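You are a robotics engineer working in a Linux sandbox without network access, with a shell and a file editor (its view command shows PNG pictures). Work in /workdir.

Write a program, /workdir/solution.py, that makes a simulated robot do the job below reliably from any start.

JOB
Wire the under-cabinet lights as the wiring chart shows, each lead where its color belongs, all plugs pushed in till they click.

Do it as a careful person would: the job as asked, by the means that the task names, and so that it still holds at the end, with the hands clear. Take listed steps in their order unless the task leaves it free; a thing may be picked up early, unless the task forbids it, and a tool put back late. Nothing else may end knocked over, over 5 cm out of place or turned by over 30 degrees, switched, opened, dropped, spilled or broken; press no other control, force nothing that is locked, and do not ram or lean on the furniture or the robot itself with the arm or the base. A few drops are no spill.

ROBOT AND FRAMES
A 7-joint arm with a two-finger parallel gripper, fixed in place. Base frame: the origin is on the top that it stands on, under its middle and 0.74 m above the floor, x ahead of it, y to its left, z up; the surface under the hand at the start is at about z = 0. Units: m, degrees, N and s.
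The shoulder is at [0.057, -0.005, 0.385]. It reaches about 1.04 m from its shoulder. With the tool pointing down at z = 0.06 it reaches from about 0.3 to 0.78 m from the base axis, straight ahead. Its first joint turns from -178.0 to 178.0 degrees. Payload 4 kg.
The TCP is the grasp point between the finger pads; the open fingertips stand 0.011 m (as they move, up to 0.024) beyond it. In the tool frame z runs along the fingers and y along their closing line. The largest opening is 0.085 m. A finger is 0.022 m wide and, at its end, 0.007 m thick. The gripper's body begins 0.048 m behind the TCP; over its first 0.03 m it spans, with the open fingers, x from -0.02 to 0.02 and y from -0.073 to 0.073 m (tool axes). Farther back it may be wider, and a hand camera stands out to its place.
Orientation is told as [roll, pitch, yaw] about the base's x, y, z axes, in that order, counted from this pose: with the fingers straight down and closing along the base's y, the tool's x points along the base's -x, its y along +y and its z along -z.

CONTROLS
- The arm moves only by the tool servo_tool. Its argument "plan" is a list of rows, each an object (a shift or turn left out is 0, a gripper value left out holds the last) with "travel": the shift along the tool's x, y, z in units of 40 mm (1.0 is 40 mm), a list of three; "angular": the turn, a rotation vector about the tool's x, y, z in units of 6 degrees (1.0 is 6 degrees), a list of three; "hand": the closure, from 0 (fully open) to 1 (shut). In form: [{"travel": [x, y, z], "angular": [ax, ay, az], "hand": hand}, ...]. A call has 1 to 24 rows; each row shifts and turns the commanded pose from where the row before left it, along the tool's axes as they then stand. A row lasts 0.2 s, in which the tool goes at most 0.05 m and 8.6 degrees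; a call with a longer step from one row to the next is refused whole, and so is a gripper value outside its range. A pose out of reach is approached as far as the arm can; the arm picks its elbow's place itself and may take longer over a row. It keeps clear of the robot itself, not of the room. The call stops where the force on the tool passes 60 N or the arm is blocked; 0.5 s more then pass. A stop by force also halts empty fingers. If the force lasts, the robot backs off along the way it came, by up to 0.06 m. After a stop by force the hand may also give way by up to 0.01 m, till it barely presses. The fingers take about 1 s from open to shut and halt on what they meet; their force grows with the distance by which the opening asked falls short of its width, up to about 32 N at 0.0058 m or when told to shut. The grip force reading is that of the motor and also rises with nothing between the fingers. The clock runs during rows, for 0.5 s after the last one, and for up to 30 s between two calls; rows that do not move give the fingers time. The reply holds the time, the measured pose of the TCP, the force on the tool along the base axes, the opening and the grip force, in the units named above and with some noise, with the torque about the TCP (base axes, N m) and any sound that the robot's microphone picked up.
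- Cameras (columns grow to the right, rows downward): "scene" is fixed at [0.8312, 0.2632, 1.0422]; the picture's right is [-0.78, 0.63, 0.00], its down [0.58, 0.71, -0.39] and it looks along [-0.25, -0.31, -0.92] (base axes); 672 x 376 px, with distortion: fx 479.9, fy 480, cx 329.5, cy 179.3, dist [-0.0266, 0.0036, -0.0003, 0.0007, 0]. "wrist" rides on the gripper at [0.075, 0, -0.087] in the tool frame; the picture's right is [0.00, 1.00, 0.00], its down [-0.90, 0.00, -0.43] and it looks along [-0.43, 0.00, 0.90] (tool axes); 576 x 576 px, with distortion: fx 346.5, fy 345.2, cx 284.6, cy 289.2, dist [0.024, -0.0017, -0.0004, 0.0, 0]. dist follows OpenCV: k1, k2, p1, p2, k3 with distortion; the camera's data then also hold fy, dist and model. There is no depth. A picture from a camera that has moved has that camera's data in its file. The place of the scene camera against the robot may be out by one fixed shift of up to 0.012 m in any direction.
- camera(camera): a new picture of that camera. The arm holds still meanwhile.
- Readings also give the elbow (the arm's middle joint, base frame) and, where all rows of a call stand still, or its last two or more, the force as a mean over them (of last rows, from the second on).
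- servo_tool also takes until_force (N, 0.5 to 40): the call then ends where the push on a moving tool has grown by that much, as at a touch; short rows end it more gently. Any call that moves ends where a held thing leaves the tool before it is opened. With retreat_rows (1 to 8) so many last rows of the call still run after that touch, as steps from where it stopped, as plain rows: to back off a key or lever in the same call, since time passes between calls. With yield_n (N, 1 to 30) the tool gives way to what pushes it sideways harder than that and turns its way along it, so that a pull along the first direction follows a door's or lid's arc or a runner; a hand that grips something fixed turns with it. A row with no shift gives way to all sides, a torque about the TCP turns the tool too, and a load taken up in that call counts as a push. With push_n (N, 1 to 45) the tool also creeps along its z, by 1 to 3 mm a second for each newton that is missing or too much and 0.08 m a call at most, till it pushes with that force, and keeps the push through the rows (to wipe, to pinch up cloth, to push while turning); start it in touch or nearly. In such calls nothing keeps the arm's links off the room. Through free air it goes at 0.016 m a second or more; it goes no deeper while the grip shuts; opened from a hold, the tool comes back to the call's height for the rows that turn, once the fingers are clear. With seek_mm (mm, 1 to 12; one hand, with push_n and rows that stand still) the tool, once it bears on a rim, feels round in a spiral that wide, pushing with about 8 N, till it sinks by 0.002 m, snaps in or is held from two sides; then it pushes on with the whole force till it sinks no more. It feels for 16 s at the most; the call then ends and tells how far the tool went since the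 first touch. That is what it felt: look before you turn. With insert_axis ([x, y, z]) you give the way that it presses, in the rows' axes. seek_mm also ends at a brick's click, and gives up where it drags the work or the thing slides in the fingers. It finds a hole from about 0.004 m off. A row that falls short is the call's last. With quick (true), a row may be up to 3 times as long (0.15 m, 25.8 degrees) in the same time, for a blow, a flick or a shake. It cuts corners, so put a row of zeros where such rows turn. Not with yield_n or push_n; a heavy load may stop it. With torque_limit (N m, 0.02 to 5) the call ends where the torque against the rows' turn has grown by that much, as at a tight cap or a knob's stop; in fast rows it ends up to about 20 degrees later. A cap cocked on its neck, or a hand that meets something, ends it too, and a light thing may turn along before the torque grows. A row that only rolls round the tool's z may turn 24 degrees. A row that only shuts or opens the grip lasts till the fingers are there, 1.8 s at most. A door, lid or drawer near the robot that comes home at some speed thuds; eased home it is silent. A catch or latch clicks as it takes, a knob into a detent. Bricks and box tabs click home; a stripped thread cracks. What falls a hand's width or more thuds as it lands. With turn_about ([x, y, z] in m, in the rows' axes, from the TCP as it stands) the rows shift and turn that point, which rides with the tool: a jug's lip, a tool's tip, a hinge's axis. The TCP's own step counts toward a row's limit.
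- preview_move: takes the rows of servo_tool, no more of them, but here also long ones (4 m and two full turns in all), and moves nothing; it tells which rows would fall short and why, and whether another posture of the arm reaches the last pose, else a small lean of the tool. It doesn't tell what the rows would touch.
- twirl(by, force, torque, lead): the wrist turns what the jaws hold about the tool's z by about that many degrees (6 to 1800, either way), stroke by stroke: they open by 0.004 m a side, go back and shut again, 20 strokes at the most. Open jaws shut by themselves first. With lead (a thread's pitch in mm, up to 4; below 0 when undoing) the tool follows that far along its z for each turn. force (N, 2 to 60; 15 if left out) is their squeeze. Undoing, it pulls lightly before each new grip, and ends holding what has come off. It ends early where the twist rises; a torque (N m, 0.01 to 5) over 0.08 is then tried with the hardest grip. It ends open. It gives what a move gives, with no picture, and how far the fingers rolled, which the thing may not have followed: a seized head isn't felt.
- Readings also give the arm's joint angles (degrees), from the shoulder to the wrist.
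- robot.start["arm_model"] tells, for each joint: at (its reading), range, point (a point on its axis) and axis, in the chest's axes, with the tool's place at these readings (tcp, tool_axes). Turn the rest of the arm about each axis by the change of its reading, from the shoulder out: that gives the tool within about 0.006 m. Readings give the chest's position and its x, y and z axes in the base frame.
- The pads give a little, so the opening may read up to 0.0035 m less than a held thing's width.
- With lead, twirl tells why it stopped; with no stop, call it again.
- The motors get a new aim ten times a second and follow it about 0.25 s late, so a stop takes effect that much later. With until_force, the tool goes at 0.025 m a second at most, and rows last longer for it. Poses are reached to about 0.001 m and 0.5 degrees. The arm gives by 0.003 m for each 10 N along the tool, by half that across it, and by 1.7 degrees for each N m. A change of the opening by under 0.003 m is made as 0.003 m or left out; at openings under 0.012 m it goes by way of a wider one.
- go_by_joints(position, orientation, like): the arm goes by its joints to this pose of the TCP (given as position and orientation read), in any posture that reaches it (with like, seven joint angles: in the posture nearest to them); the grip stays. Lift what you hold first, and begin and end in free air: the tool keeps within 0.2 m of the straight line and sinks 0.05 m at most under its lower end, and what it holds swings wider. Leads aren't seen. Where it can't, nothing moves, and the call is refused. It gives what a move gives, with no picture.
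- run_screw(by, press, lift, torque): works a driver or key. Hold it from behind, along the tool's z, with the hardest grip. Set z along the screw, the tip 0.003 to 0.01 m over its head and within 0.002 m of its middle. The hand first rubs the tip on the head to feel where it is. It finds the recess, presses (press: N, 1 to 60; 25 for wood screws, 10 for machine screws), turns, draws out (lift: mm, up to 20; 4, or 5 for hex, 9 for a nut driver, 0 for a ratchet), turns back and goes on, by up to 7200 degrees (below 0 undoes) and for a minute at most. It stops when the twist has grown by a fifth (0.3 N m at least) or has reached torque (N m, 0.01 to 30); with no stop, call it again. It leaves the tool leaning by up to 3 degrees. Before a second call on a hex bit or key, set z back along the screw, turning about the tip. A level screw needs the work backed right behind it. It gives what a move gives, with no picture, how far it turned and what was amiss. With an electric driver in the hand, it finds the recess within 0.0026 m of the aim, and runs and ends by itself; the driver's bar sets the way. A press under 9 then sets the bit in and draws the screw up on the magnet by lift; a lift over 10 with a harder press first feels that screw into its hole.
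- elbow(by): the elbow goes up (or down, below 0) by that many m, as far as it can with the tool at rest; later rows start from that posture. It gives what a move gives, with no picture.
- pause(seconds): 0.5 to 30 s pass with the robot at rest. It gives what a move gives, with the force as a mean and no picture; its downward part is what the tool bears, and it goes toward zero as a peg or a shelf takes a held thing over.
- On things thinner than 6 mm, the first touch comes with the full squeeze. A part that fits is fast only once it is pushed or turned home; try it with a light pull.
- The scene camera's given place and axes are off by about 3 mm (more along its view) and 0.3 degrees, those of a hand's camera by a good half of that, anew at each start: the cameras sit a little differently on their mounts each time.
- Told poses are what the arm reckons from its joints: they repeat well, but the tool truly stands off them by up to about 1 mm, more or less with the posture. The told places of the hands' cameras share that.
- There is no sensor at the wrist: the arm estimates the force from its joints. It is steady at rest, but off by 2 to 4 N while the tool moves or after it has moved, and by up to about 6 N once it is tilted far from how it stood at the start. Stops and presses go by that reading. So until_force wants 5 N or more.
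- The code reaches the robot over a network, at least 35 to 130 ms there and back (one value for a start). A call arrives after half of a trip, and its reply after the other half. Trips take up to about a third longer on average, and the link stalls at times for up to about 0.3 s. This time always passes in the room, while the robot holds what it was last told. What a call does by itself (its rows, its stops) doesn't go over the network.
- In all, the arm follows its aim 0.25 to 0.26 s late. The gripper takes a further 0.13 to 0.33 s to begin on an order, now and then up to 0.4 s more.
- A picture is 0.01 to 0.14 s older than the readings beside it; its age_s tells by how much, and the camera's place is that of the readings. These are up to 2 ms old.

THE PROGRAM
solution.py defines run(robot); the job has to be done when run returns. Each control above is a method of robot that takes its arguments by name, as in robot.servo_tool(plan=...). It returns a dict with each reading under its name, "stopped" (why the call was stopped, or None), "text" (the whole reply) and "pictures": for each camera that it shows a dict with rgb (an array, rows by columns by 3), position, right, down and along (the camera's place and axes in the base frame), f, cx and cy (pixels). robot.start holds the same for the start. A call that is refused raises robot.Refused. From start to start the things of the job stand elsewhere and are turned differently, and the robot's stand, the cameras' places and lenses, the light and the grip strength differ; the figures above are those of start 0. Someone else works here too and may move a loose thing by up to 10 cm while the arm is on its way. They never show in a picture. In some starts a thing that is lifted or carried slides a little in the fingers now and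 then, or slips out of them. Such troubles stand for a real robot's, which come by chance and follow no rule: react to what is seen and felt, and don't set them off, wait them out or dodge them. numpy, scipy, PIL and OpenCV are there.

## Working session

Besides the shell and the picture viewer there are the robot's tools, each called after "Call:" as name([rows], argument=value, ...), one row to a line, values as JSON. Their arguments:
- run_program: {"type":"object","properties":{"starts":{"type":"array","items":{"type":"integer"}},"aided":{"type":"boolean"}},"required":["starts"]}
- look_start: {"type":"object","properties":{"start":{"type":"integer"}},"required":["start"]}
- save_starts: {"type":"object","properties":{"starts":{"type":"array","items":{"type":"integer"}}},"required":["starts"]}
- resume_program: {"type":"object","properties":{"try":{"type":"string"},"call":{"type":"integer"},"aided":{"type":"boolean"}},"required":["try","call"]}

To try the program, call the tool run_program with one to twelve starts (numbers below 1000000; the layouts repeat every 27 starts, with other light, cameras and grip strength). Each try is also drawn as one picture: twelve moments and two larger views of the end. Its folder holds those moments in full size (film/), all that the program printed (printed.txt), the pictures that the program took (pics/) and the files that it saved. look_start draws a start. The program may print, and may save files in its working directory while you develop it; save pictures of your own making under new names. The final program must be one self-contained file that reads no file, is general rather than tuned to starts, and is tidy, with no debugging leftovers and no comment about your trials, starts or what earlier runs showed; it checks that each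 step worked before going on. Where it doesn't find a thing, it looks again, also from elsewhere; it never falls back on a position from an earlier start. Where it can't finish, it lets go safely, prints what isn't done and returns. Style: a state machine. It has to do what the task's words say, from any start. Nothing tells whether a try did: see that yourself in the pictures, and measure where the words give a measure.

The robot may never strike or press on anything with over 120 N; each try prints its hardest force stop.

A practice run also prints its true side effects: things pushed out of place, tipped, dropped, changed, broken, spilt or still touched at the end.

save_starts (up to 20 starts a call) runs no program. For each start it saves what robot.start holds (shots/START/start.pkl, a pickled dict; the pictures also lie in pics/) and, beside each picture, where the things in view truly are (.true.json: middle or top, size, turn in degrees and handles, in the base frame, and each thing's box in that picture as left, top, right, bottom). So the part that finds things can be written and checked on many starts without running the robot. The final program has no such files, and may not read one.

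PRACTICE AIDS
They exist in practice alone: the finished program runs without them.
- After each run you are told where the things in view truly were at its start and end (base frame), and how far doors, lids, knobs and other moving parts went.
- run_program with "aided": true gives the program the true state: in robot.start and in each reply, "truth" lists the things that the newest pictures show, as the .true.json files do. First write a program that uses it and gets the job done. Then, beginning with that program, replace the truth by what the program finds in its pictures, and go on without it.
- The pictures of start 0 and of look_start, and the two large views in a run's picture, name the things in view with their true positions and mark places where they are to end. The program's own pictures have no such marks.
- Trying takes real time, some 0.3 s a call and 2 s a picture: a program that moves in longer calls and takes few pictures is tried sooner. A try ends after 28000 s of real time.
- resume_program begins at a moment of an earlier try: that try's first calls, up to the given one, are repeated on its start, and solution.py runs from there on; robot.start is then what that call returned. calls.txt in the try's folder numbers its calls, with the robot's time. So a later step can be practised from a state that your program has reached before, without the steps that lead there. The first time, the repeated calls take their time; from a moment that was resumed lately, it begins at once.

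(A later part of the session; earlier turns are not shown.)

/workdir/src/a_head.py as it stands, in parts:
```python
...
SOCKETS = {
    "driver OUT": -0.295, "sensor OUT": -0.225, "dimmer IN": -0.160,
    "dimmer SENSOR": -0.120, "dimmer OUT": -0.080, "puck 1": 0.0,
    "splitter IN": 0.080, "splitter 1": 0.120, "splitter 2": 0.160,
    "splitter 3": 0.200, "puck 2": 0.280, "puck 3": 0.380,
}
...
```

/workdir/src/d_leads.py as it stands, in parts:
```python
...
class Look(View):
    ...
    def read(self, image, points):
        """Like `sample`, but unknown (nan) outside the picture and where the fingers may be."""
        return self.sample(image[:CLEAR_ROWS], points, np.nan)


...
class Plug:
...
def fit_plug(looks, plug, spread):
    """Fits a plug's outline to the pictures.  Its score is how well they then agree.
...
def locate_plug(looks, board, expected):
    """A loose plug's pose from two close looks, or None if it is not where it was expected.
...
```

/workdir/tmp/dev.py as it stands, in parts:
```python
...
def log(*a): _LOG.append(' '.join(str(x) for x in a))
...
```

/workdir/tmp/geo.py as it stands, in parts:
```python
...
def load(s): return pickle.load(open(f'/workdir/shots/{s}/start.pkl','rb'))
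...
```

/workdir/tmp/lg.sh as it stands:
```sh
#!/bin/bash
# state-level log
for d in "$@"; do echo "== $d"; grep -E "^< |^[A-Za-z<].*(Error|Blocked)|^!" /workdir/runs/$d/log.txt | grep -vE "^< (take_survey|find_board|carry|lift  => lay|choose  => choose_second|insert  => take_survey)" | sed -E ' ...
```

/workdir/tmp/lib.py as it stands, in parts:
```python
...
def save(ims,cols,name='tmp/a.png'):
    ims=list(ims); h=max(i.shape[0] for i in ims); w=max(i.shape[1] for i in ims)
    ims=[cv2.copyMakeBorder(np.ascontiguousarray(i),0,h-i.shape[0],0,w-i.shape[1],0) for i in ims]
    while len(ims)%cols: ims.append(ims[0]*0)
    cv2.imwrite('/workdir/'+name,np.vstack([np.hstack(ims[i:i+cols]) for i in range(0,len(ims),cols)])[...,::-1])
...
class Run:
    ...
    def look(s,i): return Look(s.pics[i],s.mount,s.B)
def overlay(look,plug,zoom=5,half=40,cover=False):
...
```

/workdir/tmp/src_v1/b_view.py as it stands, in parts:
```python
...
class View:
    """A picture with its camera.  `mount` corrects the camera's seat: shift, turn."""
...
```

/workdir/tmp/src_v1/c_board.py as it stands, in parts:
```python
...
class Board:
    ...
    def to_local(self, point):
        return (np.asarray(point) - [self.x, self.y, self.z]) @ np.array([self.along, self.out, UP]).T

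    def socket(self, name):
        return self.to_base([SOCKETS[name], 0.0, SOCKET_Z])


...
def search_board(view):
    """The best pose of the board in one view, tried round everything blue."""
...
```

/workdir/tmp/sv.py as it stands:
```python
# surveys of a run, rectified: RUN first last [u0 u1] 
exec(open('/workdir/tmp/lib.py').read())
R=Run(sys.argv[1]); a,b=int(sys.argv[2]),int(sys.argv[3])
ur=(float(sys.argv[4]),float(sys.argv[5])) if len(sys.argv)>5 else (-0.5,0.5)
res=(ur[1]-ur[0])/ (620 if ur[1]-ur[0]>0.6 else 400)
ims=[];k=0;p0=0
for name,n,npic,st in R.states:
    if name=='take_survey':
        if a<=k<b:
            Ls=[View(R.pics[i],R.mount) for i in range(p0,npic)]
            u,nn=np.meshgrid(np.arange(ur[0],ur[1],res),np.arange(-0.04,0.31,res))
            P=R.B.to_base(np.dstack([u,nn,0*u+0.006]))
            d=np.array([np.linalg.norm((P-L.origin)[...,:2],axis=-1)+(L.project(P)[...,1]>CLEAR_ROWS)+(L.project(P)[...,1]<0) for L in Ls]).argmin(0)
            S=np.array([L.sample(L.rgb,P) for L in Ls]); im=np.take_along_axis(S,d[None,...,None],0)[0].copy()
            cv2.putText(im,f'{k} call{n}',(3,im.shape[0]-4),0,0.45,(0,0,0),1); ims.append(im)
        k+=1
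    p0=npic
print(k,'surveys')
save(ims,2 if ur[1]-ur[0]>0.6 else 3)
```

Call:
run_program(starts=[4,3])

```text
start 4: the program ran to its end; ended at 788 s after 390 calls; force stops 0; side effects: none; picture: runs/019_start4/film.png
truly, at the start (base frame, m): black lead middle [0.696, -0.225, 0.003]; black plug middle [0.805, -0.352, 0.007], turned -163.0 degrees; black plug middle [0.588, -0.098, 0.007], turned -170.0 degrees; blue lead middle [0.684, -0.136, 0.003]; blue plug middle [0.806, -0.253, 0.007], turned -173.0 degrees; blue plug middle [0.563, -0.018, 0.007], turned 178.0 degrees; red lead middle [0.735, -0.037, 0.003]; red plug middle [0.857, -0.151, 0.007], turned -163.0 degrees; red plug middle [0.613, 0.076, 0.007], turned -152.0 degrees; yellow lead middle [0.328, 0.141, 0.003]; yellow plug middle [0.455, 0.035, 0.007], turned 76.0 degrees; yellow plug middle [0.21, 0.255, 0.007], turned 106.0 degrees; yellow lead middle [0.381, 0.063, 0.004]; yellow plug middle [0.48, -0.07, 0.007], turned 63.0 degrees; yellow plug middle [0.309, 0.21, 0.007], turned 108.0 degrees; yellow lead middle [0.406, 0.242, 0.003]
truly, at the end (base frame, m): black lead middle [0.697, -0.171, 0.017]; black plug middle [0.596, -0.188, 0.033], turned 42.0 degrees; black plug middle [0.692, -0.284, 0.033], turned -148.0 degrees; blue lead middle [0.661, -0.13, 0.018]; blue plug middle [0.567, -0.162, 0.032], turned -28.0 degrees; blue plug middle [0.641, -0.236, 0.032], turned 172.0 degrees; red lead middle [0.538, -0.014, 0.018]; red plug middle [0.427, -0.019, 0.032], turned 31.0 degrees; red plug middle [0.54, -0.132, 0.032], turned -141.0 degrees; yellow lead middle [0.395, 0.134, 0.016]; yellow plug middle [0.285, 0.123, 0.032], turned 137.0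 degrees; yellow plug middle [0.37, 0.038, 0.033], turned -137.0 degrees; yellow lead middle [0.503, 0.006, 0.018]; yellow plug middle [0.398, 0.01, 0.033], turned 46.0 degrees; yellow plug middle [0.483, -0.075, 0.033], turned -147.0 degrees; yellow lead middle [0.338, 0.18, 0.021]
seated 12 calls 390 t 788.0 mishaps 0 seeks 2 pops 5 {'insert>put_down': 1, 'put_down>take_survey': 1, 'check>insert': 5}

start 3: the program ran to its end; ended at 1748 s after 919 calls; force stops 0; side effects: none; picture: runs/019_start3/film.png
truly, at the start (base frame, m): black lead middle [0.569, -0.108, 0.003]; black plug middle [0.701, -0.21, 0.007], turned -151.0 degrees; black plug middle [0.437, -0.006, 0.007], turned -159.0 degrees; blue lead middle [0.624, -0.196, 0.003]; blue plug middle [0.752, -0.307, 0.007], turned -172.0 degrees; blue plug middle [0.496, -0.085, 0.007], turned 179.0 degrees; red lead middle [0.682, -0.002, 0.003]; red plug middle [0.756, -0.151, 0.007], turned 176.0 degrees; red plug middle [0.607, 0.147, 0.007], turned -173.0 degrees; yellow lead middle [0.27, 0.214, 0.004]; yellow plug middle [0.396, 0.112, 0.007], turned -162.0 degrees; yellow lead middle [0.263, 0.224, 0.003]; yellow plug middle [0.332, 0.074, 0.007], turned 66.0 degrees; yellow lead middle [0.415, 0.29, 0.003]; yellow plug middle [0.488, 0.14, 0.007], turned 48.0 degrees; yellow plug middle [0.342, 0.44, 0.007], turned 45.0 degrees
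truly, at the end (base frame, m): black lead middle [0.627, -0.1, 0.016]; black plug middle [0.622, -0.212, 0.033], turned 36.0 degrees; black plug middle [0.526, -0.118, 0.032], turned -165.0 degrees; blue lead middle [0.591, -0.059, 0.018]; blue plug middle [0.57, -0.165, 0.032], turned -7.0 degrees; blue plug middle [0.496, -0.091, 0.032], turned -147.0 degrees; red lead middle [0.466, 0.057, 0.018]; red plug middle [0.356, 0.052, 0.033], turned 48.0 degrees; red plug middle [0.469, -0.061, 0.032], turned 19.0 degrees; yellow lead middle [0.437, 0.091, 0.017]; yellow plug middle [0.413, -0.005, 0.032], turned 28.0 degrees; yellow plug middle [0.328, 0.08, 0.033], turned -133.0 degrees; yellow lead middle [0.351, 0.224, 0.026]; yellow plug middle [0.217, 0.195, 0.032], turned -46.0 degrees; yellow plug middle [0.44, 0.147, 0.009], turned -49.0 degrees; yellow lead middle [0.286, 0.264, 0.012]
Not done: the yellow lead from splitter 2 to puck 2.
Not done: the yellow lead from splitter 3 to puck 3.
seated 9 calls 919 t 1748.2 mishaps 26 seeks 4 pops 14 {'take>take_survey': 1, 'inspect>take_survey': 6, 'choose_second_end>unplug': 4, 'unplug>lift': 4, 'insert>put_down': 4, 'put_down>take_survey': 5, 'check>insert': 9, 'check>take_survey': 2, 'lift>put_down': 1, 'choose>check': 1, 'recover>take_survey': 25}
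```

```bash
cd /workdir; tmp/lg.sh 019_start4 | grep -vE "^< (take|inspect)" | cut -c1-150; grep -n " pop" runs/019_start4/log.txt | cut -c1-190; grep elbow runs/019_start4/log.txt | head -5; python tmp/sv.py 019_start4 0 14
```

```text
== 019_start4
< calibrate [ 0. -0.6 0.1 -0.2 0.5 -2.1] => take_survey
< choose yellow [323.6 91.3 8. ] yaw -27 rise -0 sc 79 -> puck 1 => inspect
< lay puck 1 spot [183. 263.] => insert
< choose_second_end yellow [149.2 295.6 8. ] yaw -48 rise -0 sc 83 -> splitter 1 bend 28 off [-34. 32.] => inspect
< choose black [-89.3 71.3 8. ] yaw -5 rise -0 sc 83 -> driver OUT => inspect
< lay driver OUT spot [-39. 170.] => insert
< choose_second_end black [-57.3 229.6 8. ] yaw -34 rise -0 sc 80 -> dimmer IN bend 52 off [-18. 60.] => inspect
< insert => put_down
< put_down => take_survey
< choose_second_end black [-110.7 86.8 8. ] yaw 56 rise -0 sc 83 -> dimmer IN bend 150 off [11. 10.] => inspect
< choose yellow [424.1 50.9 8. ] yaw -1 rise -0 sc 74 -> splitter 2 => inspect
< lay splitter 2 spot [343. 263.] => insert
< choose_second_end yellow [309.8 294.3 8. ] yaw -46 rise 0 sc 87 -> puck 2 bend 30 off [-33. 31.] => inspect
< choose blue [-24.8 109.1 8. ] yaw 3 rise -0 sc 85 -> sensor OUT => inspect
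< lay sensor OUT spot [-66. 281.] => insert
< choose_second_end blue [-98.7 313.5 8. ] yaw -58 rise 0 sc 82 -> dimmer SENSOR bend 36 off [-33. 32.] => inspect
< choose yellow [444.4 181.8 8. ] yaw 0 rise 0 sc 81 -> splitter 3 => inspect
< lay splitter 3 spot [372. 273.] => insert
< choose_second_end yellow [343.3 297.8 8. ] yaw -47 rise 0 sc 86 -> puck 3 bend 29 off [-28. 25.] => inspect
< choose red [ 14.9 208.4 8. ] yaw -7 rise 0 sc 87 -> dimmer OUT => inspect
< lay dimmer OUT spot [103. 263.] => insert
< choose_second_end red [ 80.3 292.8 8. ] yaw -50 rise -0 sc 80 -> splitter IN bend 48 off [-23. 30.] => inspect
< check [2.0, -2.0, 3.0] => insert
< check [0.5, -1.5, 1.0, 0.0, 2.0, -0.5, 3.5] => insert
< check [2.0, -1.5, 0.0, 0.0, 3.0] => insert
< check [1.0, -1.0, 3.0] => insert
< check [1.5, -2.0, 0.0, -1.0, 0.0, 1.0, -1.0, 1.0, 3.0] => insert
< check [0.5, -2.0, -0.5, -1.0, 0.0, 1.5, -1.0, 1.0, 0.0, 1.5, 0.0, 2.0] => finish
< finish => None
497:    call 304 servo_tool 5 {} t 660.7 pos [0.7033, -0.2722, 0.0499] F [-0.1, -1.5, -1.6] op 0.0128 j [-31, 80, -31, 36, 32, 70, 57] pop 
520:    call 321 servo_tool 5 {} t 686.2 pos [0.5805, -0.1476, 0.0517] F [-0.2, -1.6, 0.3] op 0.0128 j [-19, 57, -6, 86, 8, 37, 55] pop 
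546:    call 341 servo_tool 5 {} t 720.8 pos [0.2994, 0.1322, 0.0509] F [0.5, -2.9, -0.1] op 0.0132 j [10, 48, -12, 136, -7, 1, 34] pop 
569:    call 358 servo_tool 5 {} t 743.1 pos [0.6082, -0.1756, 0.0493] F [-0.5, -1.0, 0.5] op 0.0128 j [-23, 61, -8, 78, 10, 42, 56] pop 
592:    call 375 servo_tool 3 {} t 769.4 pos [0.7086, -0.2666, 0.0497] F [-1.2, -1.0, 0.6] op 0.0128 j [-24, 77, -3, 36, 3, 67, 67] pop 
    call 1 elbow 0 {'by': 0.3} t 1.6 pos [0.5289, 0.1856, 0.3125] F [-0.4, -1.3, -0.7] op 0.0853 j [11, 32, -17, 82, 10, 67, 150]  
    call 16 elbow 0 {'by': 0.3} t 23.3 pos [0.3078, 0.1414, 0.1495] F [-0.8, -0.6, 1.5] op 0.0853 j [37, 38, 15, 115, -14, 51, 8]  
    call 22 elbow 0 {'by': 0.3} t 30.7 pos [0.6735, -0.1679, 0.3513] F [-0.4, -1.1, -1.2] op 0.0853 j [-12, 45, 20, 51, -24, 82, 74]  
    call 34 elbow 0 {'by': 0.3} t 67.7 pos [0.3105, 0.2087, 0.4047] F [-1.7, -1.0, -0.9] op 0.0128 j [107, 36, 110, 105, -33, 89, -64]  
    call 36 elbow 0 {'by': 0.3} t 74.0 pos [0.5071, 0.2523, 0.4111] F [-0.2, -0.9, -1.3] op 0.0132 j [39, 29, 18, 68, -8, 85, 22]  Traceback (most recent call last):
  File "/workdir/tmp/sv.py", line 13, in <module>
    d=np.array([np.linalg.norm((P-L.origin)[...,:2],axis=-1)+(L.project(P)[...,1]>CLEAR_ROWS)+(L.project(P)[...,1]<0) for L in Ls]).argmin(0)
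ValueError: attempt to get argmin of an empty sequence
```

View /workdir/tmp/a.png

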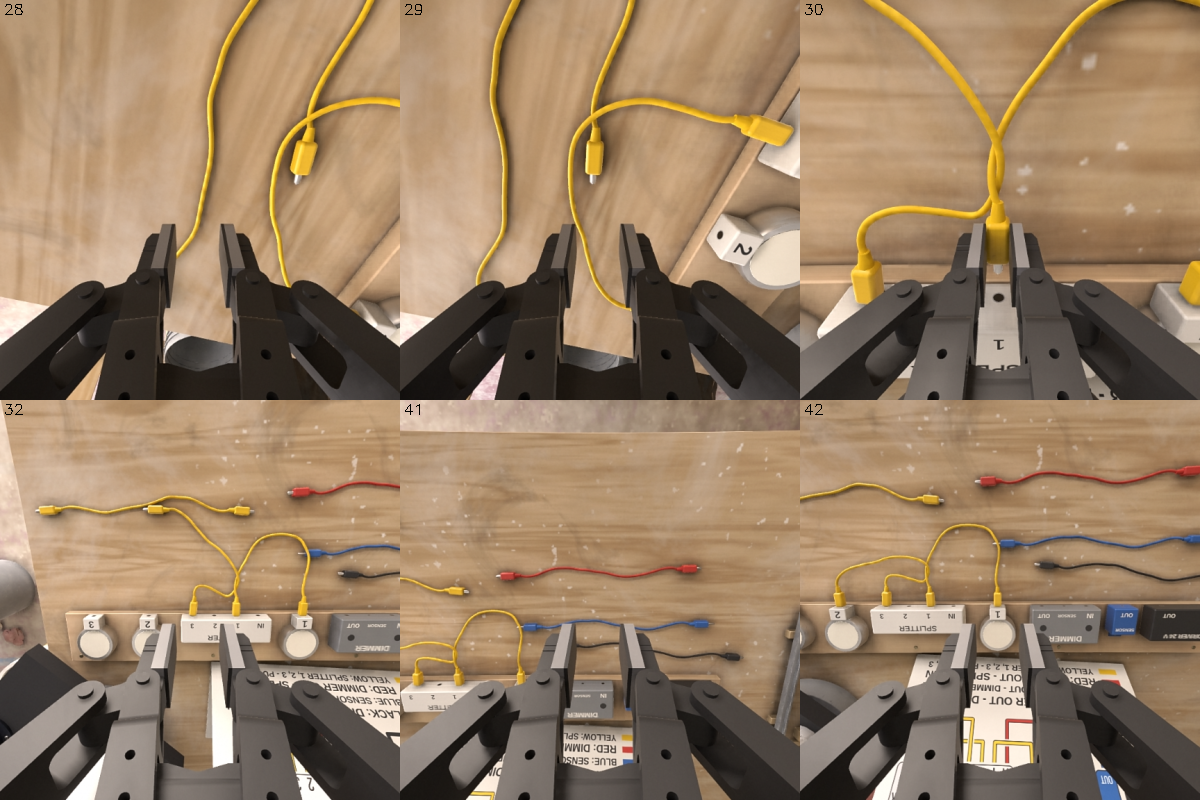

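```bash
cd /workdir && sed -i "s/if name=='take_survey':/if name=='take_survey' and npic>p0:/" tmp/sv.py; tmp/lg.sh 019_start3 | cut -c1-150 | awk '!/^< take \[/' | head -90
```

```text
== 019_start3
< calibrate [-0.7 -0.1 -0.9 0.3 -0.1 0.8] => take_survey
< choose black [-348.4 72.1 8. ] yaw -173 rise -0 sc 81 -> driver OUT => inspect
< inspect black [-349.4 71.9 6.5] yaw -173 rise -0 sc 84 -> driver OUT cost 0.00 op 25 low 1.5 at [-348. 72.] => take
< lay driver OUT spot [-148. 289.] => insert
< choose_second_end black [-170.6 317.1 8. ] yaw -60 rise -0 sc 80 -> dimmer IN bend 34 off [-22. 28.] => inspect
< inspect black [-170.4 317.9 6.5] yaw -59 rise -0 sc 80 -> dimmer IN cost 0.00 op 25 low 1.5 at [-171. 317.] => take
< choose blue [-450.4 39.5 8. ] yaw -176 rise -0 sc 80 -> sensor OUT => inspect
< inspect blue [-452. 38.9 6.5] yaw -176 rise -0 sc 91 -> sensor OUT cost 0.40 op 25 low 1.5 at [-445. 38.] => take
< lay sensor OUT spot [ 8. 208.] => insert
< choose_second_end blue [ -2.8 224.2 8. ] yaw -20 rise 0 sc 83 -> dimmer SENSOR bend 76 off [-11. 16.] => inspect
< inspect blue [ -1.5 225.5 6.5] yaw -20 rise -0 sc 92 -> dimmer SENSOR cost 0.00 op 25 low 1.5 at [ -3. 225.] => take
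< choose yellow [95. 84.1 8. ] yaw 175 rise -0 sc 82 -> puck 1 => inspect
< inspect yellow [93.8 84.3 6.5] yaw 176 rise 0 sc 91 -> puck 1 cost 0.00 op 25 low 1.5 at [95. 84.] => take
< lay puck 1 spot [159. 281.] => insert
< choose_second_end yellow [128.5 306.4 8. ] yaw -49 rise -0 sc 80 -> splitter 1 bend 27 off [-31. 25.] => inspect
< inspect yellow [128.4 307.4 6.5] yaw -48 rise 0 sc 89 -> splitter 1 cost 0.00 op 25 low 1.5 at [127. 306.] => take
< choose yellow [426.4 110. 8. ] yaw -6 rise 0 sc 74 -> splitter 2 => inspect
< inspect yellow [429.6 111.6 6.5] yaw -10 rise 0 sc 83 -> splitter 2 cost 0.10 op 25 low 1.5 at [426. 111.] => take
< lay splitter 2 spot [375. 232.] => insert
< choose_second_end yellow [362.6 275.2 8. ] yaw -18 rise 0 sc 74 -> puck 2 bend 58 off [-13. 43.] => inspect
< inspect yellow [364.9 276.9 6.5] yaw -19 rise 0 sc 85 -> puck 2 cost 0.10 op 25 low 1.5 at [361. 276.] => take
< take => take_survey
< choose_second_end yellow [328.8 276.3 8. ] yaw -46 rise -0 sc 62 -> puck 2 bend 30 off [-46. 44.] => inspect
< inspect yellow [328.8 276.3 8. ] yaw -46 rise -0 sc 62 -> puck 2 cost 0.10 op 25 low 1.5 at [361. 276.] => take_survey
< choose_second_end yellow [329.2 276.8 8. ] yaw -47 rise -0 sc 62 -> puck 2 bend 29 off [-46. 45.] => inspect
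< inspect yellow [329.2 276.8 8. ] yaw -47 rise -0 sc 62 -> puck 2 cost 0.10 op 25 low 1.5 at [361. 276.] => take_survey
< choose_second_end yellow [328.9 276.6 8. ] yaw -46 rise -0 sc 64 -> puck 2 bend 30 off [-46. 45.] => unplug
< unplug => lift
< lay splitter 2 spot [375. 232.] => insert
< insert => put_down
< put_down => take_survey
< choose red [-29.1 257.6 8. ] yaw -19 rise 0 sc 86 -> dimmer OUT => inspect
< inspect red [-30.5 257.9 6.5] yaw -19 rise -0 sc 91 -> dimmer OUT cost 0.00 op 25 low 1.5 at [-32. 257.] => take
< lay dimmer OUT spot [103. 263.] => insert
< choose_second_end red [ 80.1 292.9 8. ] yaw -50 rise -0 sc 80 -> splitter IN bend 50 off [-23. 30.] => inspect
< inspect red [ 79.6 294.3 6.5] yaw -49 rise -0 sc 90 -> splitter IN cost 0.00 op 25 low 1.5 at [ 79. 293.] => take
< choose yellow [202.1 69.8 8. ] yaw 84 rise -0 sc 83 -> splitter 3 => inspect
< inspect yellow [202.6 69.8 6.5] yaw 81 rise -0 sc 88 -> splitter 3 cost 0.10 op 25 low 1.5 at [202. 74.] => take
< lay puck 3 spot [242. 294.] => insert
< insert => put_down
< put_down => take_survey
< choose yellow [ 50.3 168.9 8. ] yaw 161 rise -0 sc 82 -> splitter 3 => inspect
< inspect yellow [ 49.1 168.9 6.5] yaw 161 rise -0 sc 92 -> splitter 3 cost 0.24 op 25 low 1.5 at [ 53. 170.] => take
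< lay puck 3 spot [152. 217.] => insert
< choose_second_end yellow [191.5 273. 8. ] yaw -142 rise -0 sc 64 -> splitter 3 bend -58 off [39. 56.] => inspect
< inspect yellow [191.5 273. 8. ] yaw -142 rise -0 sc 64 -> splitter 3 cost 0.24 op 25 low 1.5 at [ 53. 170.] => take_survey
< choose_second_end yellow [191.4 273.1 8. ] yaw -142 rise -0 sc 64 -> splitter 3 bend -58 off [39. 57.] => inspect
< inspect yellow [191.4 273.1 8. ] yaw -142 rise -0 sc 64 -> splitter 3 cost 0.24 op 25 low 1.5 at [ 53. 170.] => take_survey
< choose_second_end yellow [191.1 273. 8. ] yaw -143 rise -0 sc 65 -> splitter 3 bend -59 off [39. 56.] => unplug
< unplug => lift
< lay puck 3 spot [144. 204.] => insert
< choose_second_end yellow [165.1 244.6 8. ] yaw -148 rise -0 sc 80 -> splitter 3 bend -68 off [21. 40.] => inspect
< inspect yellow [164.5 246.1 6.5] yaw -147 rise -0 sc 83 -> splitter 3 cost 0.10 op 25 low 1.5 at [168. 244.] => take
< choose yellow [310.7 39.9 8. ] yaw 43 rise -0 sc 79 -> splitter 2 => inspect
< inspect yellow [312.3 39.6 6.5] yaw 39 rise -0 sc 85 -> splitter 2 cost 0.10 op 25 low 1.5 at [309. 42.] => take
< lay splitter 2 spot [375. 232.] => insert
< insert => put_down
< put_down => take_survey
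< choose yellow [166.3 108.7 8. ] yaw 94 rise -0 sc 88 -> splitter 2 => inspect
< inspect yellow [165.8 108.8 9.7] yaw 95 rise -16 sc 93 -> splitter 2 cost 0.10 op 25 low 2.3 at [166. 107.] => take
< lay splitter 2 spot [375. 232.] => insert
< choose_second_end yellow [365.4 259.5 8. ] yaw -37 rise -0 sc 86 -> puck 2 bend 39 off [-10. 27.] => inspect
< inspect yellow [366.6 260.6 6.5] yaw -39 rise 0 sc 91 -> puck 2 cost 0.10 op 25 low 1.5 at [363. 258.] => take
< check [0.5, 0.0, -1.0, 0.5, 1.0, 0.0, -1.0, 0.5, 0.0, 3.0] => insert
< check [0.5, 0.5, -1.0, 0.5, 1.0, 0.5, -1.5, 0.5, -0.5, 3.0] => insert
< check [1.0, 0.0, -1.0, 0.0, 2.0, 0.5, -1.5, 1.0, 0.0, 6.0] => insert
< check [0.0, 1.5, -1.0, 0.0, 1.5, 0.5, -1.0, 1.0, 0.0, None, 4.5] => insert
< check [0.5, 0.5, -1.0, 0.0, 2.0, 0.5, -1.0, 0.5, 0.0, None, 1.5] => take_survey
< choose_second_end yellow [285.4 7.2 8. ] yaw 91 rise -0 sc 81 -> puck 2 bend 177 off None => unplug
< unplug => lift
< lift => put_down
< put_down => take_survey
< choose_second_end yellow [200.6 7.5 8. ] yaw 91 rise 0 sc 83 -> splitter 3 bend -185 off [ 48. -108.] => unplug
< unplug => lift
< lay puck 3 spot [162. 228.] => insert
< check [1.0, 2.0, -0.5, 1.5, 1.5, 0.0, -1.5, 1.0, 0.0] => take_survey
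< choose_second_end yellow [156.2 229. 8. ] yaw -177 rise -0 sc 75 -> splitter 3 bend -67 off [-5. 1.] => inspect
< inspect yellow [156.3 229.6 11. ] yaw -180 rise 14 sc 89 -> splitter 3 cost 0.10 op 25 low 1.5 at [164. 230.] => take
< choose yellow [ 86.7 137.8 8. ] yaw 96 rise 0 sc 62 -> splitter 2 => inspect
< inspect yellow [ 86.7 137.8 8. ] yaw 96 rise 0 sc 62 -> splitter 2 cost 0.10 op 25 low 1.5 at [164. 230.] => take_survey
< choose yellow [ 86.8 137.8 8. ] yaw 95 rise 0 sc 64 -> splitter 2 => inspect
< inspect yellow [ 86.8 137.8 8. ] yaw 95 rise 0 sc 64 -> splitter 2 cost 0.10 op 25 low 1.5 at [164. 230.] => take_survey
< choose yellow [ 86.8 137.8 8. ] yaw 95 rise 0 sc 64 -> splitter 2 => check
< check [0.5, 1.5, -1.0, 0.0, 1.5, 0.0, -1.5, 1.0, -0.5, 5.5] => insert
< check [0.5, 0.0, -1.0, 1.5, 1.5, 0.0, -1.5, 0.5, -0.5, 7.0] => insert
< check [0.5, 1.5, -1.0, 0.0, 1.5, 0.0, -1.0, 0.5, -0.5, 4.5] => insert
< check [0.5, 0.5, -1.0, 0.0, 2.0, 0.5, -1.0, 0.5, 0.0, 6.5] => insert
< check [0.5, 2.0, -1.0, -0.5, 1.5, 0.0, -1.0, 0.5, 0.0, 5.0] => insert
< insert => put_down
```

```bash
cd /workdir && python tmp/sv.py 019_start3 6 18 -0.05 0.5; grep -n "^!" runs/019_start3/log.txt | head -3; grep -B8 -m1 "^!" runs/019_start3/log.txt | cut -c1-200
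```

```text
28 surveys
1129:! check Blocked('stopped in row 2: the arm was blocked (upper arm on something outside); the commanded pose is now the measured one')
1141:! take_survey Blocked('the arm fell short')
1153:! take_survey Blocked('the arm fell short')
    call 710 elbow 0 {'by': 0.3} t 1564.1 pos [0.3457, 0.1629, 0.0699] F [0.3, -0.9, -1.2] op 0.0239 j [-10, 54, -40, 129, -104, -19, 133]  
    call 711 servo_tool 8 {} t 1566.4 pos [0.173, 0.2292, 0.1652] F [0.7, -0.9, -0.4] op 0.0239 j [35, 31, -47, 139, -122, -34, 94]  
    pic 153 call 712 
    call 713 servo_tool 8 {} t 1568.9 pos [0.3266, 0.0555, 0.1615] F [-0.8, -0.9, 1.0] op 0.0239 j [-40, 39, -58, 138, -121, -28, 159]  
    pic 154 call 714 
    call 715 servo_tool 7 {} t 1571.2 pos [0.4454, -0.0861, 0.1578] F [-0.4, -0.5, -0.1] op 0.0239 j [-68, 70, -84, 120, -104, -61, 176]  
    pic 155 call 716 
    call 717 servo_tool 6 {} t 1573.4 pos [0.472, -0.1203, 0.1676] F [1.1, -0.1, -0.4] op 0.0239 j [-61, 103, -119, 114, -88, -108, 176]  stopped in row 2: the arm was blocked (upper arm on something 
! check Blocked('stopped in row 2: the arm was blocked (upper arm on something outside); the commanded pose is now the measured one')
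```

View /workdir/tmp/a.png

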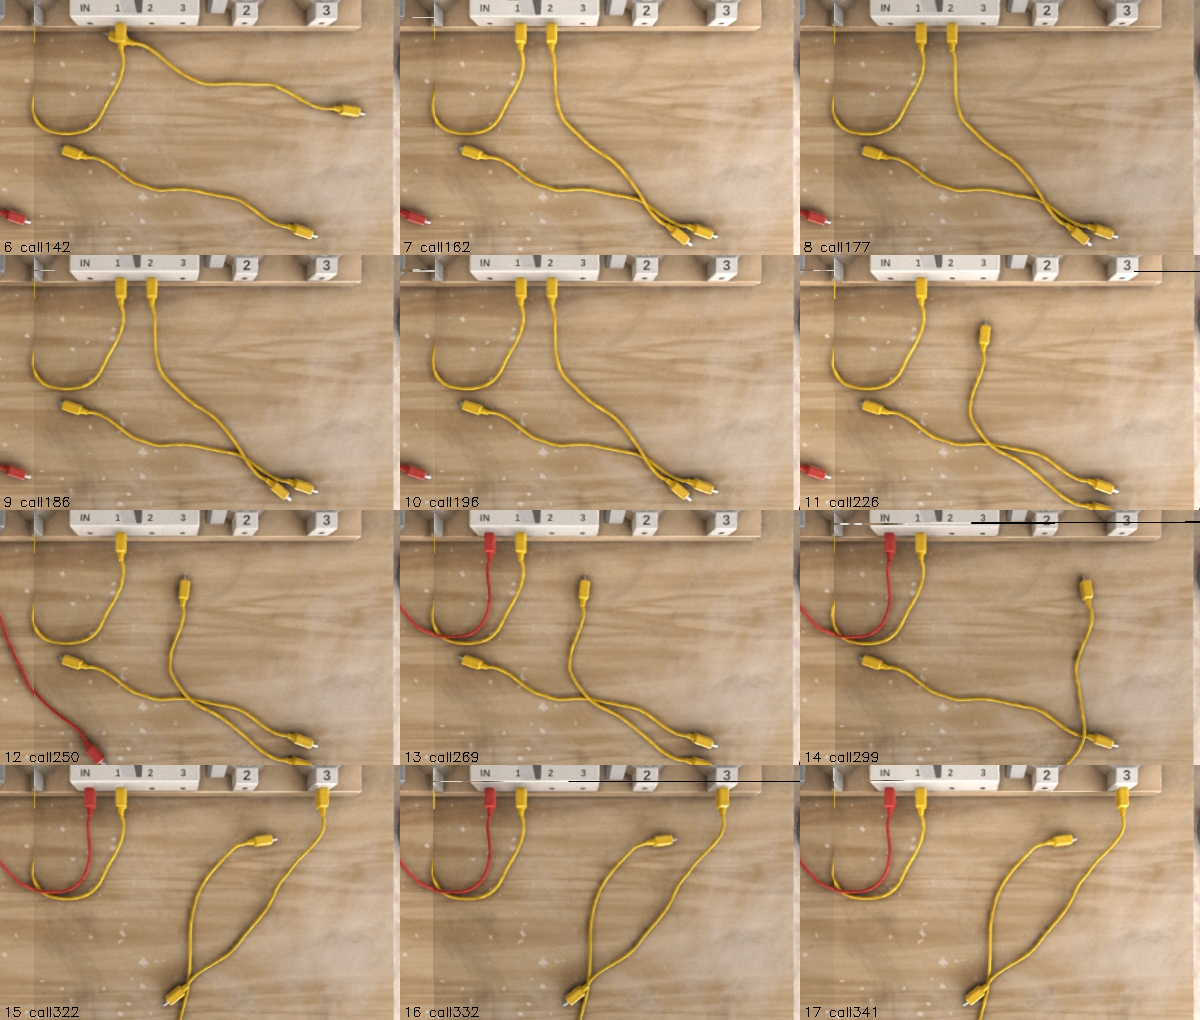

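```bash
cd /workdir && cat > tmp/jj.py <<'E'
import re,sys,numpy as np
st='';last=None
for l in open(f'/workdir/runs/{sys.argv[1]}/log.txt'):
    if l.startswith('> '): st=l.split()[1]
    m=re.search(r'call (\d+) (\w+) .*pos (\[.*?\]).* j (\[.*?\])',l)
    if m and int(sys.argv[2])<=int(m[1])<=int(sys.argv[3]):
        p=eval(m[3]); j=np.array(eval(m[4]))
        if last is None or np.abs(j-last)[[2,4]].max()>int(sys.argv[4]) or m[2]!='servo_tool':
            print(m[1],st[:7],m[2][:5],f'r{np.hypot(p[0]-0.06,p[1]):.2f} z{p[2]:.2f}',*j); last=j
E
python tmp/jj.py 019_start3 0 400 22 | head -90
```

```text
1 find_bo servo r0.27 z0.37 29 -6 -1 120 -2 60 16
3 find_bo servo r0.52 z0.37 -3 29 22 77 -16 74 72
15 take_su elbow r0.28 z0.15 51 38 15 118 -21 49 -1
20 take_su elbow r0.55 z0.35 -2 32 23 76 -23 71 73
41 take_su servo r0.32 z0.35 26 -1 -5 120 -3 52 15
43 inspect servo r0.76 z0.12 14 74 31 34 -33 66 -101
52 carry servo r0.50 z0.05 -16 54 -7 96 10 30 48
59 take_su servo r0.32 z0.35 -3 0 -33 119 -4 51 16
61 inspect servo r0.78 z0.11 -25 77 -32 33 36 61 145
70 lift elbow r0.76 z0.40 -27 52 -28 32 30 76 151
75 lay servo r0.56 z0.05 -10 63 -4 72 19 55 41
82 take_su servo r0.32 z0.35 -4 0 -35 119 -4 51 16
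84 inspect servo r0.61 z0.10 20 58 1 70 -1 52 -84
92 carry servo r0.46 z0.05 -25 56 -26 102 42 32 17
97 take_su elbow r0.45 z0.09 -23 46 -16 108 22 27 38
100 take_su servo r0.32 z0.35 -14 0 -44 119 -4 51 17
102 inspect servo r0.44 z0.10 -6 52 -39 106 49 41 68
108 take servo r0.35 z0.03 5 54 -19 123 74 16 41
110 lift servo r0.35 z0.41 -34 18 -69 97 17 77 93
111 lift elbow r0.35 z0.41 -9 9 -33 98 5 74 106
113 lay elbow r0.52 z0.41 28 31 -18 66 9 85 1
124 inspect servo r0.64 z0.10 39 63 23 61 -24 60 -110
133 carry servo r0.31 z0.05 19 46 -1 133 33 1 -7
138 take_su servo r0.32 z0.35 -13 0 -44 119 -3 51 16
142 take_su elbow r0.55 z0.35 -26 33 -19 74 2 68 55
143 inspect servo r0.47 z0.10 76 46 11 102 -14 34 -107
156 insert servo r0.27 z0.05 27 46 2 136 9 2 10
163 inspect servo r0.61 z0.11 70 61 31 70 -32 57 -98
173 take_su elbow r0.52 z0.08 62 52 14 96 -33 34 -90
174 take_su servo r0.32 z0.35 34 -1 3 120 -3 52 15
178 inspect servo r0.59 z0.10 71 63 47 76 -48 61 -109
182 take_su elbow r0.54 z0.10 66 52 18 88 -21 44 -130
183 take_su servo r0.32 z0.35 23 -1 -8 119 -3 52 16
187 inspect servo r0.59 z0.10 67 61 38 75 -40 57 -114
191 take_su elbow r0.54 z0.10 65 52 18 88 -21 44 -130
192 take_su servo r0.32 z0.35 22 -1 -9 119 -3 52 15
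213 insert servo r0.26 z0.05 -33 96 -84 144 -76 -83 112
220 take_su elbow r0.30 z0.07 2 50 -32 139 -65 -18 85
221 take_su servo r0.32 z0.35 71 -3 38 121 0 51 12
223 take_su servo r0.55 z0.35 12 37 50 77 -38 78 84
226 take_su elbow r0.55 z0.35 -8 32 13 75 -17 70 69
232 take servo r0.57 z0.04 32 64 32 81 -40 47 -50
237 lift elbow r0.57 z0.40 24 37 21 55 -13 90 -71
238 lay servo r0.51 z0.41 29 28 -5 68 2 83 12
249 take_su servo r0.32 z0.35 1 -1 -29 119 -4 51 16
251 inspect servo r0.64 z0.10 30 62 11 60 -12 59 -113
259 carry servo r0.44 z0.08 15 47 -8 108 14 26 -59
260 carry servo r0.33 z0.05 8 47 -7 129 52 6 -20
265 take_su servo r0.32 z0.35 -37 1 -67 118 -2 51 16
267 take_su servo r0.55 z0.35 -40 40 -48 74 22 71 40
269 take_su elbow r0.55 z0.35 -27 33 -20 74 2 68 54
280 lay elbow r0.53 z0.41 35 38 -14 52 8 97 -1
318 take_su servo r0.32 z0.35 42 -2 11 120 -3 52 15
322 take_su elbow r0.55 z0.35 -7 32 14 75 -18 70 69
323 inspect servo r0.59 z0.10 34 58 -15 73 17 51 120
327 take_su elbow r0.53 z0.11 34 51 -4 89 4 41 133
328 take_su servo r0.32 z0.35 56 -2 24 121 -2 51 15
330 take_su servo r0.55 z0.35 7 35 40 76 -33 75 80
332 take_su elbow r0.55 z0.35 -6 32 15 75 -19 70 70
333 inspect servo r0.59 z0.10 35 58 -14 73 15 51 121
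337 take_su servo r0.32 z0.35 41 -2 10 120 -3 51 16
341 take_su elbow r0.55 z0.35 -7 32 15 75 -18 70 70
359 take_su servo r0.55 z0.35 8 35 43 76 -35 76 82
361 take_su elbow r0.55 z0.35 -3 32 22 76 -22 71 73
362 inspect servo r0.57 z0.11 35 54 -7 79 7 47 123
371 carry servo r0.28 z0.05 45 47 13 131 -41 12 50
376 take_su servo r0.32 z0.35 73 -3 40 121 0 51 13
378 take_su servo r0.55 z0.35 11 37 49 76 -38 78 84
380 take_su elbow r0.55 z0.35 -8 31 13 75 -17 70 69
400 insert servo r0.26 z0.06 7 50 -22 144 -51 -21 73
```

```bash
cd /workdir && f(){ awk "/call $1 /,/call $2 /" runs/019_start3/log.txt | sed -E "s/'insert_axis.*\]\}/}/; s/servo_tool //; s/stopped in row [0-9]+: /!/; s/the force on the tool changed.*//" | cut -c1-210; }; f 196 220; f 166 173;  f 280 290
```

```text
    pic 48 call 196 
< take_survey  => choose cpu 0.4
> choose
< choose  => choose_second_end cpu 0.0
> choose_second_end
< choose_second_end  yellow [328.9 276.6   8. ] yaw -46 rise -0 sc 64 -> puck 2 bend 30 off [-46.  45.] => unplug cpu 1.8
> unplug
    call 197 14 {} t 455.8 pos [0.304, 0.1045, 0.0992] F [-0.4, -0.3, 0.8] op 0.0239 j [15, 37, -3, 139, -21, 7, 48]  
    call 198 2 {} t 456.8 pos [0.3017, 0.1073, 0.0672] F [-0.9, -1.4, 0.8] op 0.0239 j [14, 44, -7, 139, -21, -1, 48]  
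    call 199 9 {'until_force': 8.0} t 459.2 pos [0.3009, 0.1084, 0.0498] F [-1.9, -1.7, 1.0] op 0.0239 j [13, 48, -8, 139, -21, -5, 47]  
    call 200 1 {} t 460.7 pos [0.3014, 0.108, 0.0501] F [-2.2, -1.3, 1.2] op 0.0131 j [13, 48, -8, 139, -20, -4, 47]  
    call 201 10 {} t 463.3 pos [0.3265, 0.1326, 0.0494] F [-0.6, -0.4, -0.9] op 0.0129 j [18, 47, -5, 133, -22, 2, 46] pop 
< unplug  => lift cpu 0.0
> lift
    call 202 21 {'until_force': 9.0} t 478.3 pos [0.3348, 0.1404, 0.4035] F [-2.1, -0.4, -1.5] op 0.0129 j [33, 2, 12, 105, -5, 74, 24]  
< lift  => lay cpu 0.0
> lay
    call 203 18 {} t 482.6 pos [0.2718, 0.4371, 0.4093] F [-1.3, -2.5, -0.8] op 0.0129 j [61, 23, 0, 76, -5, 79, -15]  
    call 204 2 {} t 483.6 pos [0.272, 0.4367, 0.4121] F [-1.3, -1.1, -0.9] op 0.0129 j [61, 23, 0, 76, -5, 79, -15]  
    call 205 15 {} t 487.3 pos [0.308, 0.2658, 0.2173] F [-1.2, -0.3, -0.2] op 0.0129 j [44, 23, 1, 118, -9, 39, 9]  
    call 206 14 {} t 490.7 pos [0.3244, 0.1295, 0.0507] F [-0.5, -0.9, -0.1] op 0.0129 j [17, 47, -6, 134, -7, 1, 32]  
< lay splitter 2 spot [375. 232.] => insert cpu 0.0
> insert
    call 207 5 {} t 492.3 pos [0.3134, 0.1189, 0.0506] F [-1.0, -0.8, -0.4] op 0.0129 j [15, 47, -6, 136, -7, -1, 32]  
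    call 208 21 {'until_force': 25.0} t 496.1 pos [0.3037, 0.11, 0.0507] F [-1.1, 2.0, 0.5] op 0.0131 j [12, 48, -8, 140, -5, -7, 33]  !
    call 209 5 {} t 497.8 pos [0.318, 0.1248, 0.0507] F [-1.6, -0.7, 0.5] op 0.0131 j [14, 47, -8, 137, -6, -4, 32]  
    call 210 4 {} t 499.2 pos [0.312, 0.119, 0.0501] F [-1.5, -1.2, -0.2] op 0.0129 j [15, 47, -7, 136, -6, -1, 32]  
    call 211 10 {'until_force': 6.0} t 501.4 pos [0.3066, 0.1132, 0.0502] F [-0.3, -0.5, -0.3] op 0.0129 j [14, 47, -7, 138, -6, -3, 32]  !
    call 212 2 {'push_n': 20.0, 'seek_mm': 6.0, } t 509.7 pos [0.3036, 0.1092, 0.0519] F [-1.3, -0.5, 1.0] op 0.0129 j [7, 49, -11, 143, -2, -13, 32]  !it sank and bears again, or is held from two sides; the co
    call 213 21 {'until_force': 32.0} t 514.2 pos [0.3002, 0.1053, 0.054] F [-0.4, -0.4, -0.8] op 0.0129 j [-33, 96, -84, 144, -76, -83, 112]  !
    call 214 7 {} t 516.2 pos [0.3184, 0.1236, 0.0537] F [-1.0, -1.3, 0.2] op 0.0129 j [-30, 95, -84, 139, -79, -82, 115]  
< insert  => put_down cpu 0.0
> put_down
    call 215 3 {} t 517.4 pos [0.3327, 0.1377, 0.0545] F [-1.1, -1.6, -0.4] op 0.0129 j [-28, 95, -85, 136, -80, -82, 116]  
    call 216 4 {} t 518.9 pos [0.3073, 0.1733, 0.0554] F [-1.0, -0.7, 1.2] op 0.0129 j [-20, 95, -85, 137, -78, -83, 106]  
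    call 217 13 {'until_force': 6.0} t 522.1 pos [0.307, 0.1728, 0.0306] F [-0.8, -0.7, 0.2] op 0.0129 j [-20, 99, -81, 137, -74, -83, 107]  
    call 218 1 {} t 523.4 pos [0.3072, 0.1732, 0.0306] F [-0.7, -0.3, 0.3] op 0.0239 j [-20, 98, -81, 137, -74, -83, 107]  
    call 219 3 {} t 524.6 pos [0.3071, 0.1672, 0.0699] F [-1.4, 0.2, -2.4] op 0.0239 j [-21, 94, -87, 138, -81, -83, 106]  
< put_down  => take_survey cpu 0.0
> take_survey
    call 220 elbow 0 {'by': 0.3} t 527.9 pos [0.3068, 0.1674, 0.0699] F [-0.5, -0.7, -2.0] op 0.0239 j [2, 50, -32, 139, -65, -18, 85]  
    call 166 4 {} t 393.4 pos [0.3308, 0.46, 0.1049] F [-0.1, -0.5, -0.9] op 0.0239 j [77, 54, 31, 89, -35, 47, -95]  
    pic 38 call 167 
< inspect  yellow [364.9 276.9   6.5] yaw -19 rise 0 sc 85 -> puck 2 cost 0.10 op 25 low 1.5 at [361. 276.] => take cpu 0.5
> take
    call 168 3 {} t 395.2 pos [0.3476, 0.4303, 0.0763] F [-1.6, -1.0, 0.1] op 0.0239 j [66, 53, 23, 96, -42, 38, -82]  
    call 169 2 {} t 396.2 pos [0.3452, 0.4343, 0.0446] F [-0.7, 0.1, 0.9] op 0.0239 j [66, 56, 20, 96, -44, 34, -81]  
    call 170 9 {'until_force': 8.0} t 398.5 pos [0.3442, 0.4388, 0.0366] F [-1.5, -1.7, 0.1] op 0.0239 j [65, 57, 20, 95, -45, 33, -80]  !
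    call 171 1 {} t 399.3 pos [0.3444, 0.439, 0.0371] F [-1.4, -1.6, 0.1] op 0.0239 j [65, 57, 20, 95, -45, 33, -80]  
    call 172 3 {} t 400.6 pos [0.3466, 0.434, 0.0773] F [-1.4, -0.9, 0.2] op 0.0239 j [66, 53, 22, 96, -42, 37, -82]  
< take  => take_survey cpu 0.0
> take_survey
    call 173 elbow 0 {'by': 0.3} t 401.9 pos [0.3465, 0.4345, 0.077] F [-1.6, -1.1, 0.9] op 0.0239 j [62, 52, 14, 96, -33, 34, -90]  
    call 280 elbow 0 {'by': 0.3} t 672.3 pos [0.4597, 0.3508, 0.4121] F [0.8, 0.0, -0.8] op 0.0129 j [35, 38, -14, 52, 8, 97, -1]  
    call 281 14 {} t 675.7 pos [0.3023, 0.3223, 0.2249] F [-0.9, 0.7, 0.7] op 0.0129 j [42, 31, -15, 103, 8, 54, -16]  
    call 282 14 {} t 679.2 pos [0.1677, 0.2889, 0.0529] F [0.5, -0.3, 0.8] op 0.0129 j [61, 47, -7, 126, 12, 13, -34]  
< lay puck 3 spot [242. 294.] => insert cpu 0.0
> insert
    call 283 5 {} t 680.8 pos [0.1574, 0.2787, 0.0533] F [0.8, 1.0, -0.5] op 0.0129 j [63, 47, -7, 129, 12, 11, -34]  
    call 284 21 {'until_force': 25.0} t 684.7 pos [0.1504, 0.2707, 0.0542] F [1.5, 1.0, -0.1] op 0.0131 j [66, 46, -4, 133, 11, 5, -36]  !
    call 285 5 {} t 686.3 pos [0.1615, 0.2822, 0.054] F [-0.8, -1.1, 0.1] op 0.0131 j [65, 46, -5, 130, 12, 8, -35]  
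    call 286 4 {} t 687.8 pos [0.1569, 0.2763, 0.0516] F [0.4, 0.0, 0.1] op 0.0131 j [63, 47, -7, 129, 12, 10, -34]  
    call 287 11 {'until_force': 6.0} t 689.6 pos [0.1525, 0.2727, 0.0527] F [1.1, -0.3, 0.3] op 0.0129 j [63, 47, -6, 130, 12, 10, -34]  !
    call 288 2 {'push_n': 20.0, 'seek_mm': 6.0, } t 698.0 pos [0.1481, 0.2681, 0.0561] F [0.2, -1.5, 0.1] op 0.0129 j [74, 46, 3, 140, 9, -9, -37]  !it sank and bears again, or is held from two sides; the comma
    call 289 21 {'until_force': 32.0} t 701.9 pos [0.1422, 0.2624, 0.0582] F [2.1, -0.3, 1.2] op 0.0131 j [78, 46, 5, 144, 6, -15, -37]  !
    call 290 7 {} t 704.0 pos [0.1619, 0.283, 0.0577] F [-0.7, -1.4, -0.2] op 0.0131 j [75, 46, 4, 139, 8, -10, -36]  
```

```bash
cd /workdir && cat > tmp/iv.py <<'E'
# inspect overlays: RUN k k k (index of inspect states)
exec(open('/workdir/tmp/lib.py').read())
R=Run(sys.argv[1]); ks=list(map(int,sys.argv[2:])); ims=[];k=0;prev=None
for name,n,npic,st in R.states:
    if name=='inspect':
        if k in ks:
            Ls=[R.look(npic-2),R.look(npic-1)]; exp=Plug(**prev['end']['plug'])
            t=time.time(); p=locate_plug(Ls,R.B,exp); print(k,'call',n,None if p is None else (R.B.to_local(p.centre)*1000,round(p.score,2)),round(time.time()-t,1))
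            if p is None: p=fit_plug(Ls,exp,(0.006,0.006,0.006,15.0,8.0)); print('   ',R.B.to_local(p.centre)*1000,p.score)
            for L in Ls: ims.append(overlay(L,p,zoom=2,half=72))
        k+=1
    prev=st
save(ims,4)
E
python tmp/iv.py 019_start3 7 8 14 17; python - <<'E'
exec(open('/workdir/tmp/lib.py').read())
out=set()
for s in range(27):
    d=pickle.load(open(f'/workdir/shots/{s}/start.pkl','rb')); B,sc=search_board(View(d['pictures']['scene']))
    r=[np.hypot(*(B.socket(k)+0.013*B.out-[0.06,0,0])[:2]) for k in SOCKETS]
    out.add((round(min(r),2),round(max(r),2),round(B.yaw)))
print(sorted((float(a),float(b),c) for a,b,c in out))
E
```

```text
7 call 167 (array([364.8876, 276.8912,   6.4949]), np.float64(0.85)) 0.4
8 call 181 None 0.5
    [331.0636 278.6649   5.989 ] 0.49613659217760564
14 call 326 None 0.6
    [192.2714 273.5409   7.8632] 0.5888456144560315
17 call 384 (array([312.2631,  39.5607,   6.4985]), np.float64(0.85)) 0.4
[(0.19, 0.68, 136), (0.2, 0.67, 135), (0.24, 0.6, 136), (0.24, 0.65, 136), (0.24, 0.69, 135), (0.24, 0.78, 44), (0.25, 0.6, 136), (0.25, 0.61, 135), (0.25, 0.69, 135), (0.25, 0.7, 136), (0.25, 0.78, 45), (0.25, 0.79, 45), (0.26, 0.6, 135), (0.26, 0.62, 137), (0.26, 0.68, 134), (0.26, 0.78, 45), (0.26, 0.79, 44), (0.26, 0.79, 45), (0.26, 0.79, 46), (0.26, 0.83, 89), (0.27, 0.68, 181), (0.27, 0.69, 132), (0.27, 0.79, 46), (0.36, 0.72, 177)]
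```

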